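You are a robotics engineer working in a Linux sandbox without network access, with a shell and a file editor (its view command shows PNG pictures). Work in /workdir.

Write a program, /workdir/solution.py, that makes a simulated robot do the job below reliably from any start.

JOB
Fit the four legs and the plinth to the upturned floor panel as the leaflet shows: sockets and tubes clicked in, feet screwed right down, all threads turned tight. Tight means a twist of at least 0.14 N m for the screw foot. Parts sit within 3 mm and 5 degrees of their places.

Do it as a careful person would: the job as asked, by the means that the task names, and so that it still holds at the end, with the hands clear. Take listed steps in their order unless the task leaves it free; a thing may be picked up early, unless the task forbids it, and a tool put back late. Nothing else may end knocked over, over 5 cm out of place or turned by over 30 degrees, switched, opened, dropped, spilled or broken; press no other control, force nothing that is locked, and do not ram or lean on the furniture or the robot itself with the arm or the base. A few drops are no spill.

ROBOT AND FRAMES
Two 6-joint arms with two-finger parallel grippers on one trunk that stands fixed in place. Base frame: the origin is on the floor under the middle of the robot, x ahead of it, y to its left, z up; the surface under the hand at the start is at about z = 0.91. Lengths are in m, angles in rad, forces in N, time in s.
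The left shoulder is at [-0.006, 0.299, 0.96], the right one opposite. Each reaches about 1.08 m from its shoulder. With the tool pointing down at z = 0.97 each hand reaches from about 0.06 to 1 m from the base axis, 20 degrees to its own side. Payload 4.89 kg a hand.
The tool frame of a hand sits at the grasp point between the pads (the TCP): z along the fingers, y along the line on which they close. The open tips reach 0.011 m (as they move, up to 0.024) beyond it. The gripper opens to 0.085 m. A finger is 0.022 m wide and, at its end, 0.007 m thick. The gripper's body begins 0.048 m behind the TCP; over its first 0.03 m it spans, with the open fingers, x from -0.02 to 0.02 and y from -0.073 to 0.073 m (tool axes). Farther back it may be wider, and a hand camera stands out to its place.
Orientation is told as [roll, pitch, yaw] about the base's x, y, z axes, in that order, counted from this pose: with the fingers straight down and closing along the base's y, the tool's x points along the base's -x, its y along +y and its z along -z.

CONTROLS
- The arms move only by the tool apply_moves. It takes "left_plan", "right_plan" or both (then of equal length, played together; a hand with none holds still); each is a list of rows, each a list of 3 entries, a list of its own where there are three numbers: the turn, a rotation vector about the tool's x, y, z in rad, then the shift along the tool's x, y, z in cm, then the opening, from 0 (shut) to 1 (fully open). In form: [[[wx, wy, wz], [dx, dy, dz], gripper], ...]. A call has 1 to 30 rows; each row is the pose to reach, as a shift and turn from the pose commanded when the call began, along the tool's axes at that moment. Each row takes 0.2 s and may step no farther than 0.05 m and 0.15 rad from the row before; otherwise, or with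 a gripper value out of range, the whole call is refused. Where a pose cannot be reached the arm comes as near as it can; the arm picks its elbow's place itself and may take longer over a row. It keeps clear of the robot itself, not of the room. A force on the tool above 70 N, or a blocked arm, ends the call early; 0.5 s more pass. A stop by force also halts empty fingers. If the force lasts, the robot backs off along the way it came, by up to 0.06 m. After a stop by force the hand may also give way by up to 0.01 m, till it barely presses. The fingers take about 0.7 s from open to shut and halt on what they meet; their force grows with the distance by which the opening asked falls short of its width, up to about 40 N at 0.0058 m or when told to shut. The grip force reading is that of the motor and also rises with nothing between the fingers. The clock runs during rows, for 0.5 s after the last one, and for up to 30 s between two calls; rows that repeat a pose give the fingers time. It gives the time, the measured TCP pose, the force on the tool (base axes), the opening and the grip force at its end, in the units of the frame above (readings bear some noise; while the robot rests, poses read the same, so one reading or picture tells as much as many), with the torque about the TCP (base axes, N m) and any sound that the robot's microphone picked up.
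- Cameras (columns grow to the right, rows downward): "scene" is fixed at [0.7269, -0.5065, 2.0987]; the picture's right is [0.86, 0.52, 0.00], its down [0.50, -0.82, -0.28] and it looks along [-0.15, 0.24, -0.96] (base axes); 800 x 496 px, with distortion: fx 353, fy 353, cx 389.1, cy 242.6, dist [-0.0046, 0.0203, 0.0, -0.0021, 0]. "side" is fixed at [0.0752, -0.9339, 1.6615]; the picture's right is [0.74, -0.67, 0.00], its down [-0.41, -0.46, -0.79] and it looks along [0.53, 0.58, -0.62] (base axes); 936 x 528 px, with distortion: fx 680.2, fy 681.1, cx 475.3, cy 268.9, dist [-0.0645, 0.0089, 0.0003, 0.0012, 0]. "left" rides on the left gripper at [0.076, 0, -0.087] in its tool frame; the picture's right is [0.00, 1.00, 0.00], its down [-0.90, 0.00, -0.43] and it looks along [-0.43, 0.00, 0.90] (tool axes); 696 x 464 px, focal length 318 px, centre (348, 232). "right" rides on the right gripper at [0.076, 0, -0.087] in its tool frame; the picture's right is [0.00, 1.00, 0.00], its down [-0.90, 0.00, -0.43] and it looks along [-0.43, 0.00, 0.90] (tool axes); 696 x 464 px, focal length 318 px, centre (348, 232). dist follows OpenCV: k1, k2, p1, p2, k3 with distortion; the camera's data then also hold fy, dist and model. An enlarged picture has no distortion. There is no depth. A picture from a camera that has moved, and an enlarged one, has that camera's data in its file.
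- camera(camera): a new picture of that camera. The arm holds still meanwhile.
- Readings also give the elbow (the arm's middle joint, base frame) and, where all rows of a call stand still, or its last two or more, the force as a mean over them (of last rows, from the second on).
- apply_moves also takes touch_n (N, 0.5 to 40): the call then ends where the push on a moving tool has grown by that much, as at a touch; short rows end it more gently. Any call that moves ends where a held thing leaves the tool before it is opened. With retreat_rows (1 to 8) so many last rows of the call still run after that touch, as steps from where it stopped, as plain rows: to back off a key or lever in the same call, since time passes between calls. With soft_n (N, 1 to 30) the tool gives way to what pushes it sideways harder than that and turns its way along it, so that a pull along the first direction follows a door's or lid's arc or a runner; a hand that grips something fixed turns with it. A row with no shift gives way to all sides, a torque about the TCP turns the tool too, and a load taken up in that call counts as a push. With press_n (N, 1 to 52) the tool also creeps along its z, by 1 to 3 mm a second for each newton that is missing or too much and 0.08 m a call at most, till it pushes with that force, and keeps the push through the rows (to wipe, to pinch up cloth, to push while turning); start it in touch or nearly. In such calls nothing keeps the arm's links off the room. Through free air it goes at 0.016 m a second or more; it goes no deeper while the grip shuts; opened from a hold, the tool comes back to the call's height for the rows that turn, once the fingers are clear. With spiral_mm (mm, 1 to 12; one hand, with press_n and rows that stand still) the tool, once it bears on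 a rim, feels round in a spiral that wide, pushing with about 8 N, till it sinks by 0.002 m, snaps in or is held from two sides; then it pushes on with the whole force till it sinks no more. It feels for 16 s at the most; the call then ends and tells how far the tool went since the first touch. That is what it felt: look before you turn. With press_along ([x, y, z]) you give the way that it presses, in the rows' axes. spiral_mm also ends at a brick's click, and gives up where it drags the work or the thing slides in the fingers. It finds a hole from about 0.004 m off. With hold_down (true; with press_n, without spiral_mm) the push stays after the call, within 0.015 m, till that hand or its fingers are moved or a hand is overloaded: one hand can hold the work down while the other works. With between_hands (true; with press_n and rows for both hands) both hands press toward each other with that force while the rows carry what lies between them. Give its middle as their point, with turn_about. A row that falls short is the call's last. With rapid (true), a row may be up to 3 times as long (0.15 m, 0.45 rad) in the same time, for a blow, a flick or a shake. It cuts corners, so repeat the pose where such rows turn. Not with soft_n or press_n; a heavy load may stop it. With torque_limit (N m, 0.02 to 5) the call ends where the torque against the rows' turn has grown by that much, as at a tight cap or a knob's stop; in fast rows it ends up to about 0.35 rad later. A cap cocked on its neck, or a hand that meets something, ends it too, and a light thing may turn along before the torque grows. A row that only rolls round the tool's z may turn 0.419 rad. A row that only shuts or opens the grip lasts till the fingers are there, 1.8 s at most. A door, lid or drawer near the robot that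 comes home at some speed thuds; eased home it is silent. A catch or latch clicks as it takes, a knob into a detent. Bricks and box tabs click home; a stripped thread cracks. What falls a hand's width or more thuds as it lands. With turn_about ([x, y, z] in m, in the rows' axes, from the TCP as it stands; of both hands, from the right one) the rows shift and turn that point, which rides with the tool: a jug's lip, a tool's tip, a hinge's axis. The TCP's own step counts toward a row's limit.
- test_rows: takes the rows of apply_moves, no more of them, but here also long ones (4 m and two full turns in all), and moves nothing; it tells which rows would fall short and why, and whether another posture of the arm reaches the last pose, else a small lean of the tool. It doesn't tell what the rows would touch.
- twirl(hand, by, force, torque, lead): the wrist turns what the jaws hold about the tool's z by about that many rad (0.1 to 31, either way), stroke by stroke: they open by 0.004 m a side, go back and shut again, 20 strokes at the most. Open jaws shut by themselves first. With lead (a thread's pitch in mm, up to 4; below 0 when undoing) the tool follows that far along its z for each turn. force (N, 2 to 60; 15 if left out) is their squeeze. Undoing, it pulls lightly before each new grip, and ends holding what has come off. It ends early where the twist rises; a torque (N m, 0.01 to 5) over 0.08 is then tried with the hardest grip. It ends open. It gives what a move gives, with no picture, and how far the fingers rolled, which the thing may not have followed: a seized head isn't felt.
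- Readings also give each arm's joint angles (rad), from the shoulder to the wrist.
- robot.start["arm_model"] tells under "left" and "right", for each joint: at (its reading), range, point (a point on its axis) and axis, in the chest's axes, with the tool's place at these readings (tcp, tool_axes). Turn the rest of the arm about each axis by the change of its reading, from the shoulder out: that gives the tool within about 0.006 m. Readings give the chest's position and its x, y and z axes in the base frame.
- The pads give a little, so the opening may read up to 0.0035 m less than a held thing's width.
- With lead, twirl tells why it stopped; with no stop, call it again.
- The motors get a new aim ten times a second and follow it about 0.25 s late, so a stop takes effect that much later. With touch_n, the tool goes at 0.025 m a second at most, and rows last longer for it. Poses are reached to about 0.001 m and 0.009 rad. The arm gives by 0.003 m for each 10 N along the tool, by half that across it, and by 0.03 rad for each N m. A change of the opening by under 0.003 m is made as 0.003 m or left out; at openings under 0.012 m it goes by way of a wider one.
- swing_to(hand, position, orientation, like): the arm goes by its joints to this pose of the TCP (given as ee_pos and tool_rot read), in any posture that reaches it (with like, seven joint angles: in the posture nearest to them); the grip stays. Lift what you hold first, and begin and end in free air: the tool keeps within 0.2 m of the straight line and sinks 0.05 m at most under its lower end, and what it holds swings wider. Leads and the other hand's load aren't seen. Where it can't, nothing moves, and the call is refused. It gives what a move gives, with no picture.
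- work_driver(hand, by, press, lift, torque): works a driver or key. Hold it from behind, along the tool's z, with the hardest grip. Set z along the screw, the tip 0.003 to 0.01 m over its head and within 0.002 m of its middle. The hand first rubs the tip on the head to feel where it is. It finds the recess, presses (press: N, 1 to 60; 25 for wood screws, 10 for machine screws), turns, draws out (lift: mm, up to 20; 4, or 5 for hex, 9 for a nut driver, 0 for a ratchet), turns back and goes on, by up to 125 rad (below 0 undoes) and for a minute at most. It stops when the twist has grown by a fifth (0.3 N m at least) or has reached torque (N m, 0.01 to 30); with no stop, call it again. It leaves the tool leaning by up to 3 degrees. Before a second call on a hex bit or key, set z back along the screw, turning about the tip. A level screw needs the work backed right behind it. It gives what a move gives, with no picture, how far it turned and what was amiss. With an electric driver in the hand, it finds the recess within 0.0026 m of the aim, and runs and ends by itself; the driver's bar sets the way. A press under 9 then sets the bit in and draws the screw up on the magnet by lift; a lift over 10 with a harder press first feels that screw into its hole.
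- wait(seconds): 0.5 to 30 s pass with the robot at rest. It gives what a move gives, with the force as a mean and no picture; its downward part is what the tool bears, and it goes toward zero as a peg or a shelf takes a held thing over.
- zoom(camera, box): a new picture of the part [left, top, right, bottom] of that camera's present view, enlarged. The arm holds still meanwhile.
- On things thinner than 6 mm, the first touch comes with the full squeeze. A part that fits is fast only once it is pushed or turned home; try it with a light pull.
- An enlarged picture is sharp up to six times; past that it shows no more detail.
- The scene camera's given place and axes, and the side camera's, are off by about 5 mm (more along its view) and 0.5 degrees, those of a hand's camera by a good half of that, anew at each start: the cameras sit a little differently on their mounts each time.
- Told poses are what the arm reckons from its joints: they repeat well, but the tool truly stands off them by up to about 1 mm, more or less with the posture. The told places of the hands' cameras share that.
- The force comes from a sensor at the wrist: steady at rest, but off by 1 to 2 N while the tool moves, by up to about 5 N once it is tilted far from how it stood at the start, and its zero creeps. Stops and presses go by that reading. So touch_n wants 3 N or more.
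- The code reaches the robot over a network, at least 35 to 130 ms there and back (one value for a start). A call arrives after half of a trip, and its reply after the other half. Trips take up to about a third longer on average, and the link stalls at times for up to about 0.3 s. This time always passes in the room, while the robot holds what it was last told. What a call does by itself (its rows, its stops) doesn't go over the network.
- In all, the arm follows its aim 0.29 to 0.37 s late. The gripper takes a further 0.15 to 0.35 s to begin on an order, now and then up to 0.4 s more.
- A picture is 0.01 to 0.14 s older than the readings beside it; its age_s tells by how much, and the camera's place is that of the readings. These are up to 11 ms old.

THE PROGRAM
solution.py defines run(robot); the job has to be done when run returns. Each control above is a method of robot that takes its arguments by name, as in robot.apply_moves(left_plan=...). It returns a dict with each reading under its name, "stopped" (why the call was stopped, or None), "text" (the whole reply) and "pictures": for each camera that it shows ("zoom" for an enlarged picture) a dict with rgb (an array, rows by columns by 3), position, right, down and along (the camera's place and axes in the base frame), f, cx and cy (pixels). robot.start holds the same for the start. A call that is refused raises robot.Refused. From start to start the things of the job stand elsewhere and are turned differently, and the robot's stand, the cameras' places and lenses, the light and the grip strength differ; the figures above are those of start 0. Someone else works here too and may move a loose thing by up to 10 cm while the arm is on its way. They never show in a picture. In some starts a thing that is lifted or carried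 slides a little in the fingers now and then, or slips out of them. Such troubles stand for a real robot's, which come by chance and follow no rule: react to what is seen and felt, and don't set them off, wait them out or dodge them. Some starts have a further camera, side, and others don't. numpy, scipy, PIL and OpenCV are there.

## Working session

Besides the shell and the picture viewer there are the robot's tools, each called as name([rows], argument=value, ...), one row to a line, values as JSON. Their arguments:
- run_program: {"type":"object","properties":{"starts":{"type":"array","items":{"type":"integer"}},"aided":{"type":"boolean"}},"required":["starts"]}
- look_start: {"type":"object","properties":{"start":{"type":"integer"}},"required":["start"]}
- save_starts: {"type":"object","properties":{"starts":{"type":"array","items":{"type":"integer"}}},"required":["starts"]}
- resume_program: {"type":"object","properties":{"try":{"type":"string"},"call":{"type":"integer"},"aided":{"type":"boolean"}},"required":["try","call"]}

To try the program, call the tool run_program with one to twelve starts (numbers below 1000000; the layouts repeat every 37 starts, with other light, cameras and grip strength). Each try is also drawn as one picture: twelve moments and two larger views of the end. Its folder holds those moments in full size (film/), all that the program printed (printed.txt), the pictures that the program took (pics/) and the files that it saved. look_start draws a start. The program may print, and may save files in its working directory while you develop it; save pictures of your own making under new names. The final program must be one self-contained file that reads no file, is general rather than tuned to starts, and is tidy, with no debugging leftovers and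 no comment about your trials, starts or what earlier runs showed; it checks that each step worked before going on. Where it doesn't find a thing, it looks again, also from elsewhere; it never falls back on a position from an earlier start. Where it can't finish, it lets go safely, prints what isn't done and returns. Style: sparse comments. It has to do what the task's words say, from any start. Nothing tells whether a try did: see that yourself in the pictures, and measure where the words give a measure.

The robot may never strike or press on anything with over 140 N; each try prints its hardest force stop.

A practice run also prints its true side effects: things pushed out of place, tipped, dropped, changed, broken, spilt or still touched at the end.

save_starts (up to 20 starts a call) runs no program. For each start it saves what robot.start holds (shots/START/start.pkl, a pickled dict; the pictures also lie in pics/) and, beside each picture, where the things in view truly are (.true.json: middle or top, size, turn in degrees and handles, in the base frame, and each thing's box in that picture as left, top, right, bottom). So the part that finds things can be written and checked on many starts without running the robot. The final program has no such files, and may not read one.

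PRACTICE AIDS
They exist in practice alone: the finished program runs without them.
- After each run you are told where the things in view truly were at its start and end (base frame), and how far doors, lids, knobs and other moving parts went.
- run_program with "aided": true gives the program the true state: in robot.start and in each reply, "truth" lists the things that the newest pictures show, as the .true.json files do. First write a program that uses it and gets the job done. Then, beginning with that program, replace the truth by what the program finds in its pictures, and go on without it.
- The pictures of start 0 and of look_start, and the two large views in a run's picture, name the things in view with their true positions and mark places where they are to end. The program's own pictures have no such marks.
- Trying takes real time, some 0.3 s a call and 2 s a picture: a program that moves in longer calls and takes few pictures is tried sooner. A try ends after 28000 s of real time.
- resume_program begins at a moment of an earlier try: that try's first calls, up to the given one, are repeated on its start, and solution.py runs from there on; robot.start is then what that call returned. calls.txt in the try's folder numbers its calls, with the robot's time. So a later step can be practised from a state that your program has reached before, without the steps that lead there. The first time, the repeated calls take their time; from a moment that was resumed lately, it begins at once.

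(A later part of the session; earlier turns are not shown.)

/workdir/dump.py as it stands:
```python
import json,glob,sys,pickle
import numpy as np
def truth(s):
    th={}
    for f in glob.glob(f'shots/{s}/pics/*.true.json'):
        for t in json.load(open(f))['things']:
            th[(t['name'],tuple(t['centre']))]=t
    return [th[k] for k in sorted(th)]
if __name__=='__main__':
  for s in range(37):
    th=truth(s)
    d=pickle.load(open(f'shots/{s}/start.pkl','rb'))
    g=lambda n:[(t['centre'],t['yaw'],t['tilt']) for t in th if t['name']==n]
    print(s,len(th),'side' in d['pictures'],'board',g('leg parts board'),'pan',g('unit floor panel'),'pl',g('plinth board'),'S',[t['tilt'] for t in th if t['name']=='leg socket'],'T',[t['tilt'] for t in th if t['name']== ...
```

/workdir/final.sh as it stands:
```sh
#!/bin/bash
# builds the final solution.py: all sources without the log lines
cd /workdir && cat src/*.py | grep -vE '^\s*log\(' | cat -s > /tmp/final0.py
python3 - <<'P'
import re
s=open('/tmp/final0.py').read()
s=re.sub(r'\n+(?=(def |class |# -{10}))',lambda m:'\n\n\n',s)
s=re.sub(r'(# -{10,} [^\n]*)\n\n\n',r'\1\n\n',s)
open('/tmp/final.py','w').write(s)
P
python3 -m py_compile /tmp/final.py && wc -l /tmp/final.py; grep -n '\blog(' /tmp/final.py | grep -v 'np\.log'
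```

```bash
cd /workdir && cat src/f_parts.py src/g_feet.py | grep -vE '^\s*log\('
```

```text
# ---------------------------------------------------------------- sockets, tubes and feet

TOP = pose(R=axes(-EZ, EX))
SPINS = turn(EZ, np.arange(24) * np.pi / 12)
GIVE = np.array([0.00015, 0.00015, 0.0003])
ENTRY = {SOCKET: 0.0105, TUBE: 0.0265, FOOT: 0.0205}
RESTING_TILTS = {SOCKET: (25, 100), TUBE: (0, 90), FOOT: (0, 78, 95)}


class Hold:
    """A round stretch of a part by which the pads can take it.

    A grip is a row of: lean, height and offset in the part's frame, spin about its axis,
    spare opening, and sideways shift of the open hand.
    """

    def __init__(self, shape, width, low, high):
        self.shape, self.width, self.low, self.high = shape, width, low, high

    def tool(self, grips):
        return along(EZ, grips[..., 1]) @ along(EX, grips[..., 2]) @ turn(EY, grips[..., 0]) @ TOP

    def cost(self, grips):
        G, tip, length = self.tool(grips), tip_reach(self.width), self.high - self.low
        axis = place(inv(G), np.linspace(self.low, self.high, 60)[:, None] * EZ)
        held = (np.abs(axis[..., 0]) < 0.0095) & (np.abs(tip - 0.018 - axis[..., 2]) < 0.017)
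        contact = held.mean(1) * length
        x, z = ((axis[..., i] * held).sum(1) / held.sum(1).clip(1) for i in (0, 2))
        balls = hand_balls(self.width + 0.004)
        room = (self.shape.distance(place(G, balls[:, :3])) - balls[:, 3]).min(1)
        cost = (60 * (0.022 - contact).clip(0) + 80 * np.abs(x)
                + 90 * (z - tip + 0.013).clip(0) + 400 * (z - tip + 0.004).clip(0))
        return np.where((contact > min(0.009, 0.8 * length)) & (np.abs(x) < 0.005) & (room > 0.0015), cost, np.inf)

    @cached_property
    def grips(self):
        heights = np.arange(self.low - 0.024, self.high + 0.024, 0.008 if self.shape is TUBE else 0.003)
        grips = grid(rad(np.arange(-180, 180, 15)), heights, span(0.02, 0.004), [0], [0.016], [0])
        return grips[self.cost(grips) < np.inf]


HOLD = {SOCKET: Hold(SOCKET, 0.0415, 0.018, 0.043), TUBE: Hold(TUBE, 0.031, 0.045, 0.114),
        FOOT: Hold(FOOT, 0.048, 0.037, 0.051)}
SPARE_HOLD = {SOCKET: Hold(SOCKET, 0.056, 0.012, 0.017), TUBE: Hold(TUBE, 0.031, 0.012, 0.114),
              FOOT: Hold(FOOT, 0.034, 0.02, 0.037)}


def strain(arm, T):
    """How near the joints come to their ends."""
    q = arm.solve(T)[0]
    return (1 - np.minimum(q - JOINT_LOW, JOINT_HIGH - q) / 0.4).clip(0).sum(-1)


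class Fitter(Surveyor):
    """Picks up parts and sets them in."""

    def room(self, arm, T, gap, skip=(), load=()):
        other = self.other(arm)
        return arm.clearance(T, gap, self.bodies(skip), other.bulk(None if other.load else other.rest), load)

    def reluctance(self, T):
        """A cost on tool poses that are like ones that did not work."""
        changes = (T - failed for failed in self.tried)
        return sum(1.5 * np.exp(-norm(c[..., :3, 3], axis=-1) / 0.03 - norm(c[..., :3, :3], axis=(-2, -1))) for c in changes)

    def placing(self, arm, held, width, targets, margin=0.0):
        """The best of the target poses for a held part, and its cost."""
        T = targets @ inv(held.T)
        room = self.room(arm, T, width + 0.016)
        good = room > margin
        for way, load in ((T[good] @ along(EZ, -0.05), ()), (along(EZ, 0.06) @ T[good], [held])):
            room[good] = np.minimum(room[good], self.room(arm, way, width + 0.016, load=load))
        wrist = np.abs(arm.solve(T)[0][:, 4:] - [np.pi / 2, 0]).sum(1)
        cost = strain(arm, T) + 60 * (0.015 - room).clip(0) + 0.15 * wrist + 0.4 * np.arccos(-T[:, 2, 2].clip(-1, 1))
        cost[(room <= margin) | (T[:, 2, 2] > 0.3 - 60 * margin)] = np.inf
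        return targets[cost.argmin()], cost.min()

    def picking(self, arm, part, hold, grips, crowding=True):
        """The tool poses for these grips, and their cost."""
        T = part.T @ turn(EZ, grips[:, 3]) @ hold.tool(grips) @ along(EY, grips[:, 5])
        play = grips[:, 4] / 2 - np.abs(grips[:, 5])
        cost = (0.6 * np.arccos(-T[:, 2, 2].clip(-1, 1)) + 1.5 * np.abs(T[:, 2, 1]) + strain(arm, T)
                + 80 * (0.009 - play).clip(0) + 600 * (0.003 - play).clip(0) + 60 * np.abs(grips[:, 5]))
        cost[(T[:, 2, 2] > -0.3) | ~arm.solve(T)[1] | ~arm.solve(along(EZ, 0.05) @ T)[1]] = np.inf
        cost += self.reluctance(T)
        for spare in np.unique(grips[:, 4]) if crowding else ():
            i = np.flatnonzero((grips[:, 4] == spare) & (cost < np.inf))
            room = np.min([self.room(arm, T[i] @ along(EZ, -back), hold.width + gap, [part]) - 0.03 * back
                           for back, gap in ((0, 0), (0, spare), (0.015, spare), (0.05, spare))], 0)
            cost[i] += 200 * (0.006 - room).clip(0) + 1500 * (0.001 - room).clip(0)
        return T, cost

    def plan_pick(self, arm, part, hole):
        """The best grip by which the part can be taken and then set in or laid down, and its cost."""
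        hold, targets = self.hold_and_targets(part.shape, hole)
        usable = hold.grips[(targets @ hold.tool(hold.grips)[:, None])[..., 2, 2].min(1) < 0.1]
        grips = (usable[:, None] + np.arange(24)[:, None] * np.pi / 12 * np.eye(6)[3]).reshape(-1, 6)
        firmness = np.repeat(hold.cost(usable), 24)
        bound = firmness + self.picking(arm, part, hold, grips, crowding=False)[1]
        kinds = np.rint(grips[:, 0] / rad(15)) + 100 * np.rint(grips[:, 1] / 0.024)

        def placing_cost(grip):
            return self.placing(arm, Body(part.shape, inv(hold.tool(grip))), hold.width, targets, 0.003)[1]

        starts, least, order = {}, np.inf, np.argsort(bound)
        while len(order) and bound[order[0]] < min(least + 0.5, 8):
            batch, order = order[:300], order[300:]
            cost = firmness[batch] + self.picking(arm, part, hold, grips[batch])[1]
            for i, own in zip(batch[np.argsort(cost)], np.sort(cost)):
                total, later, _ = starts.get(kinds[i], (np.inf, 0, None))
                if own < least + 4 and own + later < total:
                    later = placing_cost(grips[i])
                    starts[kinds[i]], least = (own + later, later, grips[i]), min(least, own + later)
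            order = order[~np.isin(kinds[order], [kind for kind, start in starts.items() if start[1] == np.inf])]
        best, random = (None, np.inf), np.random.default_rng(0)
        for total, later, grip in sorted(starts.values(), key=lambda start: start[0])[:3]:
            best = min(best, (grip, total), key=lambda plan: plan[1])
            for scale in (1, 0.6, 0.3) if 1.2 < total < best[1] + 4 else ():
                tries = grip + scale * random.normal(size=(70, 6)) * [0.04, 0.002, 0.0015, 0.08, 0.006, 0.0015]
                tries[:, 4] = (tries[:, 4] / 0.004).round().clip(1, 5) * 0.004
                tries[0] = grip
                costs = hold.cost(tries) + self.picking(arm, part, hold, tries)[1] + later
                grip = tries[costs.argmin()]
                best = min(best, (grip, costs.min() - later + placing_cost(grip)), key=lambda plan: plan[1])
        return best

    def seats(self, shape, hole):
        return self.seat(shape, hole) @ SPINS

    def resting_places(self, shape, tilts):
        """Poses of the part lying or standing on the middle of the panel, or between the tray's holders."""
        spots = place(self.panel, grid([-0.03], [0, 0.05, -0.05], [0]))
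        if shape is not TUBE:
            spots = np.r_[spots, place(self.furniture[TRAY].T, grid([0.055, -0.03], [0.305, -0.305], [0]))]
        g = grid(np.arange(12) * np.pi / 6, rad(np.r_[tilts, np.negative(tilts)]))
        T = turn(EZ, g[:, 0]) @ turn(EY, g[:, 1]) @ pose(-shape.middle)
        T = (pose(spots)[:, None] @ along(EZ, -place(T, shape.corners)[..., 2].min(1)) @ T).reshape(-1, 4, 4)
        balls = place(T, shape.balls[:, :3])
        others = self.loose + self.legs() + self.plinth_bodies() + [SHELF]
        return T[np.min([b.distance(balls).min(1) for b in others], 0) > 0.022]

    def hold_and_targets(self, shape, hole):
        if hole is None:
            return SPARE_HOLD[shape], self.resting_places(shape, RESTING_TILTS[shape][1:])
        return HOLD[shape], self.seats(shape, hole)

    def choose(self, shape):
        """The next part, its arm and its hole; no hole where it has to be laid down first."""
        holes = {h: self.seat(shape, h)[:2, 3] for h in range(len(HOLES)) if h not in self.fitted[shape]}
        ranked = {arm: sorted(holes, key=lambda h: -holes[h] @ [0.5, arm.side]) for arm in self.arms}
        parts = sorted((b for b in self.loose if b.shape is shape),
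                       key=lambda b: -holes[ranked[self.arm_for(b.middle)][0]][0])
        options = []
        for extra, own, rank in ((0, True, 0), (0.5, True, 1), (1, False, 0), (1.5, False, 1), (2, True, None),
                                 (3, False, None)):
            for part in parts:
                arm = self.arm_for(part.middle) if own else self.other(self.arm_for(part.middle))
                if rank is None or rank < len(holes):
                    hole = None if rank is None else ranked[arm][rank]
                    options.append((self.plan_pick(arm, part, hole)[1] + extra, part, arm, hole))
                    if options[-1][0] < 2.5:
                        break
            if min(option[0] for option in options) < 4.5 + extra:
                break
        cost, part, arm, hole = min(options, key=lambda option: option[0])
        if cost > 16:
            raise self.doubt(part, 'cannot be gripped')
        return part, arm, hole

    def pick(self, arm, part, hole, pictures):
        shape = part.shape
        grip, cost = self.plan_pick(arm, part, hole)
        if cost > 14:
            raise Mishap(f'a {shape.name} cannot be gripped as it lies')
        hold = self.hold_and_targets(shape, hole)[0]
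        T = self.picking(arm, part, hold, grip[None], crowding=False)[0][0]
        arm.opening = hold.width + grip[4]
        self.travel(arm, T @ along(EZ, -0.05))
        picture = self.picture(arm)
        seen, agreement = fit_part([picture], part, self.scenery(part), (0.004, 0.003, 0.002))
        shift = norm(np.cross(seen.middle - part.middle, unit(part.middle - picture.eye)))
        self.tried.append(T)
        if agreement < 0.4 or shift > 0.009:
            raise self.doubt(part, 'is not where it was')
        if shift > 0.002:
            T = fit_part(pictures + [picture] * 2, part, self.scenery(part), (0.005, 0.003, 0.002))[0].T @ inv(part.T) @ T
        if not self.reach({arm: T}, 6):
            raise self.doubt(part, 'could not be reached')
        if (arm.T - T)[2, 3] > 0.0015:
            self.move(arm, along(EZ, 0.001) @ arm.T)
        self.grip(0, arm)
        if abs(arm.gap - hold.width) > 0.004:
            raise self.doubt(part, 'was not gripped')
        self.loose.remove(part)
        self.tried.pop()
        arm.load, arm.width = [Body(shape, inv(hold.tool(grip)))], hold.width
        self.move(arm, along(EZ, 0.05) @ arm.T, 0.02)
        self.check_load(arm)

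    def check_load(self, arm):
        if arm.load and not arm.holds:
            name, arm.load = arm.load[0].shape.name, []
            self.disturbed.append(arm.T[:3, 3])
            raise Mishap(f'a {name} slipped from the fingers')

    def measure_load(self, arm, pictures):
        """Finds how the part sits between the pads, where it can only slide and swivel."""
        held = arm.load[0]
        others, spread = self.scenery(held, PANEL, TRAY), (0.005, 0.002, 0.005, 0.005, 0.15, 0.005)
        starts = arm.T @ turn(EY, [0, 0.15, -0.15, 0.4, -0.4]) @ held.T
        T, agreement = best_fit(fit(pictures, [held.shape], start, spread, others, FINE_REACHES, arm.T) for start in starts)
        if agreement > 0.35:
            held.T = inv(arm.T) @ T
        return agreement > 0.35

    def line_up(self, arm, hole):
        """Brings the held part over its hole, watched by the other hand; gives the pose in which it is seated."""
        held = arm.load[0]
        entry, hover = ENTRY[held.shape], 0.036 if held.shape is SOCKET else 0.02
        for _ in range(3):
            seat, cost = self.placing(arm, held, arm.width, self.seats(held.shape, hole))
            if cost == np.inf:
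                raise Mishap(f'the {held.shape.name} cannot be set in as it is held')
            spin, before, T = inv(self.seat(held.shape, hole)) @ seat, held.T, seat @ inv(held.T)
            self.travel(arm, along(EZ, entry + hover) @ T)
            self.check_load(arm)
            heights = entry + np.array([0, hover + 0.005, hover + 0.03])
            points = seat[:3, 3] + heights[:, None, None] * EZ + 0.015 * heading(np.arange(4) * np.pi / 2)
            hiding = self.legs([(shape, hole) for shape in PARTS]) + self.plinth_bodies()[:1]
            pictures = self.watch(self.other(arm), points.reshape(-1, 3), T[:3, 1], hiding)
            measured = self.measure_load(arm, pictures)
            height = self.follow_leg(pictures, hole)
            self.check_load(arm)
            if height is None:
                self.refind_panel()
            elif measured and norm(rotvec(inv(before) @ held.T)) < 0.2:
                seat = along(EZ, height) @ self.seat(held.shape, hole) @ spin
                self.move(arm, along(EZ, entry + 0.008) @ seat @ inv(held.T), 0.015)
                return seat
        raise Mishap(f'the {held.shape.name} cannot be lined up with its hole')

    def insert(self, arm, hole):
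        """Lowers the held part into its hole until it stands there; gives the force reading in free air."""
        held = arm.load[0]
        entry, bottom = ENTRY[held.shape], THREAD * (held.shape is FOOT)
        for _ in range(3):
            seat, free = self.line_up(arm, hole), arm.force
            for force, way in ((4, None), (10, None), (10, {}), (10, {'spiral_mm': 4})):
                if way is None:
                    self.move(arm, along(EZ, bottom - 0.004) @ seat @ inv(held.T), 0.002, touch_n=force)
                else:
                    self.play({arm: [arm.T] * 5}, press_n=force, press_along=(-arm.T[2, :3]).tolist(), **way)
                self.check_load(arm)
                offset = (arm.T @ held.T - seat)[:3, 3]
                if offset[2] < (bottom + 0.004 if force == 4 else entry - 0.005):
                    self.panel = pose(offset * [1, 1, 0]) @ self.panel
                    return free
            self.move(arm, along(EZ, 0.02) @ arm.T)
        raise Mishap(f'the {held.shape.name} does not go into its hole')

    def bear(self, arm, force, free, extra=0.0):
        """Moves by the arm's give so that it presses down with that force; free is the reading in free air."""
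        R = arm.T[:3, :3]
        change = -(force - (arm.force - free)[2]) * EZ
        self.move(arm, pose(R @ (GIVE * (R.T @ change)) - extra * EZ) @ arm.T, 0.003)

    def click(self, arm, free, forces):
        """Presses down harder and harder until a snap is heard, and lets up."""
        self.sounds = ''
        for force in forces:
            self.bear(arm, force, free, 0.001)
            if 'snap' in self.sounds:
                break
        self.bear(arm, 1, free)
        return 'snap' in self.sounds

    def let_go(self, arm):
        arm.load = []
        self.grip(arm.gap + 0.016, arm)
        self.move(arm, arm.T @ along(EZ, -0.05), 0.025)

    def press_home(self, shape, hole):
        """Presses a part that stands in its hole down by its rim, with the fingertips."""
        gap = HOLD[shape].width - 0.010
        arm = self.check_leg(hole)[0]
        tilts = rad(np.array([0, 10, -10, 20, -20]))
        T = self.seats(shape, hole) @ along(EZ, shape.height) @ (turn(EY, tilts) @ TOP @ along(EZ, -tip_reach(gap)))[:, None]
        hover = along(EZ, 0.012) @ T
        cost = np.where(np.minimum(self.room(arm, hover, gap), self.room(arm, T, gap, [(shape, hole)])) > 0.003,
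                        strain(arm, hover) + 3 * np.abs(tilts)[:, None] + 0.1 * np.abs(arm.solve(T)[0][..., 5]), np.inf)
        if cost.min() == np.inf:
            return False
        best = np.unravel_index(cost.argmin(), cost.shape)
        arm.opening = gap
        self.travel(arm, hover[best])
        free = arm.force
        self.move(arm, along(EZ, -0.004) @ T[best], 0.003, touch_n=5)
        clicked = self.click(arm, free, (45, 60, 60))
        low = (arm.T - T[best])[2, 3] < 0.0015 + 0.011 * abs(np.sin(tilts[best[0]]))
        self.move(arm, along(EZ, 0.04) @ arm.T)
        return clicked or low

    def lay_down(self, arm):
        held = arm.load[0]
        self.clear_away(self.other(arm))
        places = self.resting_places(held.shape, RESTING_TILTS[held.shape])
        for height in (0, 0.008, 0.02):
            target, cost = self.placing(arm, held, arm.width, along(EZ, height) @ places)
            if cost < np.inf:
                break
        else:
            raise Mishap(f'there is no place to lay the {held.shape.name} down')
        self.travel(arm, along(EZ, 0.03) @ target @ inv(held.T))
        self.check_load(arm)
        self.move(arm, along(EZ, -0.004 - height) @ target @ inv(held.T), 0.003, touch_n=3)
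        self.let_go(arm)
        self.disturbed.append(target[:3, 3])

    def fit_next(self, shape):
        """Takes a part of that shape to a free hole."""
        self.update_stock(shape)
        part, arm, hole = self.choose(shape)
        self.clear_away(self.other(arm))
        supposed = part.T[:3, 2]
        pictures = self.inspect(arm, part)
        if supposed @ part.T[:3, 2] < 0.85:
            return
        self.pick(arm, part, hole, pictures)
        if hole is None:
            return self.lay_down(arm)
        free = self.insert(arm, hole)
        if shape is not FOOT and self.click(arm, free, (32, 48, 50)):
            self.secured.add((shape, hole))
        self.fitted[shape].add(hole)
        self.let_go(arm)

# ---------------------------------------------------------------- screwing the feet down

TIGHT, HARD_STOP = 0.2, 0.34
FOOT_LEANS, SPIN_STEP, NIP_STEPS = rad([0, -12, 12, -24, 24, -36, 36, -48, 48, -56, 56]), np.pi / 32, 4


class Screwer(Fitter):
    """Screws feet down with one hand and tightens them while the other holds the tube."""

    def foot_grips(self, arm, hole, bulk=None, height=0.0):
        """Tool poses round a foot, by lean and clockwise spin, and which of them are free."""
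        spins = self.seat(FOOT, hole) @ turn(EZ, -np.arange(64) * SPIN_STEP) @ along(EZ, 0.044 + height)
        T = spins @ (turn(EY, FOOT_LEANS) @ TOP @ along(EZ, -0.011))[:, None]
        free = arm.clearance(T, HOLD[FOOT].width + 0.016, self.bodies([(FOOT, hole)]), bulk) > 0.003
        return T, free & arm.solve(T @ along(EZ, -0.035))[1] & (np.abs(arm.solve(T)[0][..., 5]) < 2.9)

    def stroke(self, arm, hole, height):
        """Where a long free turn of the hand round a foot begins, and its angle."""
        T, free = self.foot_grips(arm, hole, self.other(arm).bulk(), height)
        angles = (np.cumprod([np.roll(free, -k, 1) for k in range(64)], 0).sum(0) - 2) * SPIN_STEP
        best = np.unravel_index((angles - 2.5 * np.abs(FOOT_LEANS)[:, None] - self.reluctance(T)).argmax(), free.shape)
        return np.roll(T, -1, 1)[best], angles[best]

    def take(self, arm, T, width, back=0.035):
        """Comes up to a fitted part with open fingers."""
        arm.opening = width + 0.016
        self.tried.append(T)
        self.travel(arm, T @ along(EZ, -back))
        if not self.reach({arm: T}, 6):
            raise Mishap(f'the {arm.name} hand met something at a leg')
        self.tried.pop()

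    def squeeze(self, arm, width):
        self.grip(0, arm)
        if abs(arm.gap - width) > 0.004:
            raise Mishap(f'the {arm.name} hand did not grip the leg')

    def round_foot(self, hole, T, angle, step, lead=PITCH):
        seat = self.seat(FOOT, hole)
        angles = np.linspace(0, angle, int(np.ceil(angle / step)) + 1)
        return seat @ turn(EZ, -angles) @ along(EZ, -lead * angles / (2 * np.pi)) @ inv(seat) @ T

    def twist(self, arm, hole):
        return (arm.torque + np.cross((arm.T - self.seat(FOOT, hole))[:3, 3], arm.force))[2]

    def nip(self, arm, hole, free):
        """Turns the gripped foot on in small steps, at most to its stop, and lets go; gives the twist that it bore."""
        for _ in range(15):
            self.play({arm: self.round_foot(hole, arm.T, 0.013, 0.02, 0)[1:]})
            twist = self.twist(arm, hole)
            if twist - free > HARD_STOP + 0.03:
                break
        self.grip(HOLD[FOOT].width + 0.014, arm)
        return twist - self.twist(arm, hole)

    def run_down(self, arm, hole, height):
        """Turns a foot that stands that much too high until it is down."""
        width = HOLD[FOOT].width
        start, angle = self.stroke(arm, hole, height)
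        if angle < 1:
            raise Mishap('there is no room to turn a foot')
        self.take(arm, start, width)
        needed = 2 * np.pi * height / PITCH + 1
        strokes = int(np.ceil(needed / angle))
        for done in np.arange(strokes) * needed / strokes:
            rows = self.round_foot(hole, along(EZ, -done * PITCH / (2 * np.pi)) @ start, needed / strokes,
                                   0.25 if start[2, 2] < -0.999 else 0.15)
            if done:
                self.travel_round(arm, hole, rows[0])
            self.squeeze(arm, width)
            stopped = self.play({arm: rows[1:]}, rapid=True, torque_limit=0.35)
            self.grip(width + 0.014, arm)
            if stopped:
                break
        self.move(arm, arm.T @ along(EZ, -0.035))

    def travel_round(self, arm, hole, T):
        """Turns the open hand back round the foot to that pose."""
        change = T @ inv(arm.T)
        angle = np.arctan2(change[1, 0], change[0, 0]) % (2 * np.pi)
        self.play({arm: self.round_foot(hole, T, angle, 0.35 if T[2, 2] < -0.999 else 0.15, 0)[::-1]}, rapid=True)

    def plan_tightening(self, hole):
        """The arm that holds the tube and its pose, and where the other's short stroke begins."""
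        hold, best = HOLD[TUBE], (np.inf,)
        grips = grid(rad([-90, -80, -70, -60, 60, 70, 80, 90]), [0.072, 0.089, 0.097], [0],
                     np.arange(36) * np.pi / 18, [0], [0])
        T = self.seat(TUBE, hole) @ turn(EZ, grips[:, 3]) @ hold.tool(grips) @ along(EZ, -0.011)
        for holder in self.arms:
            arm = self.other(holder)
            strokes, free = self.foot_grips(arm, hole)
            balls = np.concatenate(arm.balls(strokes[free], HOLD[FOOT].width + 0.016), 1)
            balls = balls[:, balls[..., 3].max(0, initial=0) > 0.005] * PADDING
            effort = np.where(free, strain(arm, strokes) + 1.5 * np.abs(FOOT_LEANS)[:, None], np.inf)
            effort += self.reluctance(strokes)
            room = np.min([self.room(holder, T @ along(EZ, -back), hold.width + spare, [(TUBE, hole)])
                           for back, spare in ((0, 0), (0, 0.016), (0.025, 0.016), (0.05, 0.016))], 0)
            cost = np.where(room > 0.003, strain(holder, T) + 100 * (0.009 - room).clip(0), np.inf) + self.reluctance(T)
            for i in np.argsort(cost):
                if cost[i] + effort.min() >= best[0] - 0.1:
                    break
                gaps = ball_gap(balls, np.concatenate(holder.balls(T[i], hold.width + 0.016))[None] * PADDING)
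                total = effort.copy()
                total[free] += np.where(gaps > 0.008, 100 * (0.03 - gaps).clip(0), np.inf)
                total = np.max([np.roll(total, -k, 1) for k in range(NIP_STEPS)], 0)
                if cost[i] + total.min() < best[0]:
                    best = cost[i] + total.min(), holder, T[i], strokes[np.unravel_index(total.argmin(), free.shape)]
        if best[0] == np.inf:
            raise Mishap('there is no room for both hands at a leg')
        return best[1:]

    def tighten(self, hole):
        holder, T, start = self.plan_tightening(hole)
        arm, width = self.other(holder), HOLD[FOOT].width
        self.clear_away(arm)
        self.take(holder, T, HOLD[TUBE].width, 0.05)
        self.squeeze(holder, HOLD[TUBE].width)
        self.take(arm, start, width)
        rows, twists = self.round_foot(hole, start, 0.15, 0.02, 0), [0]
        for _ in range(24):
            free = self.twist(arm, hole)
            self.squeeze(arm, width)
            if twists[-1] > TIGHT or self.play({arm: rows[1:]}, torque_limit=0.12):
                twists.append(self.nip(arm, hole, free))
            if twists[-1] > HARD_STOP or sum(twist > TIGHT for twist in twists) > 3:
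                break
            self.grip(width + 0.014, arm)
            self.move(arm, start)
        self.grip(HOLD[TUBE].width + 0.016, holder)
        self.move(arm, arm.T @ along(EZ, -0.035))
        self.clear_away(arm)
        self.move(holder, holder.T @ along(EZ, -0.05))
        return twists[-1] > TIGHT

    def screw_down(self, hole):
        for _ in range(3):
            arm, height = self.check_leg(hole)
            if height < 0.0012:
                break
            self.run_down(arm, hole, min(height + 0.001, THREAD))
        if not self.tighten(hole) or self.check_leg(hole)[1] > 0.0025:
            raise Mishap('a foot is not yet down and tight')
        self.secured.add((FOOT, hole))
```

```bash
cd /workdir && cat /tmp/sv2.log; wc -l /tmp/a.txt /tmp/b.txt; pgrep -af t_sv
```

```text
  9 /tmp/a.txt
 10 /tmp/b.txt
 19 total
```

```bash
cd /workdir; cp bak/final_034.py solution.py.bak034; rm solution.py.bak034; for i in $(seq 56); do pgrep -f t_sv.py >/dev/null || break; sleep 10; done; cat /tmp/sv2.log
```

```text
11 32s min1.6 off socket[0.637, -0.42, 0.94] t0>socket e9 t156 s1.5 off foot[0.916, -0.313, 0.945] t0>foot e10 t29 s1.6
48 20s min1.5 off socket[0.637, -0.42, 0.94] t0>socket e6 t153 s1.4 off foot[0.916, -0.313, 0.945] t0>foot e3 t8 s1.6
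62 14s min1.5 off foot[0.797, 0.343, 0.945] t0>foot e7 t23 s1.7
85 33s min1.5 off socket[0.637, -0.42, 0.94] t0>socket e4 t157 s1.5
121 27s min1.2 MISS foot[0.88, 0.365, 0.929] t71
122 30s min1.5 off foot[0.916, -0.313, 0.945] t0>foot e3 t8 s1.6
129 44s min1.5 MISS foot[0.774, -0.376, 0.929] t71
132 22s min1.4 off socket[0.592, -0.391, 0.947] t0>socket e3 t149 s1.5
179 18s min1.2 MISS foot[0.824, -0.304, 0.929] t71
54 /tmp/sv2.txt
27.4074
```

```bash
cd /workdir && ./final.sh; python3 lint.py /tmp/final.py 126; cp /tmp/final.py solution.py; cp /tmp/final.py bak/final_042.py; rm -rf bak/src_042; cp -r src bak/src_042; grep -nE "open\(|pickle|truth|import " solution.py
```

```text
2218 /tmp/final.py
unused global run
2:import contextlib
3:import itertools
4:from collections import namedtuple
5:from functools import cached_property
7:import cv2
8:import numpy as np
9:from scipy.spatial.transform import Rotation
```

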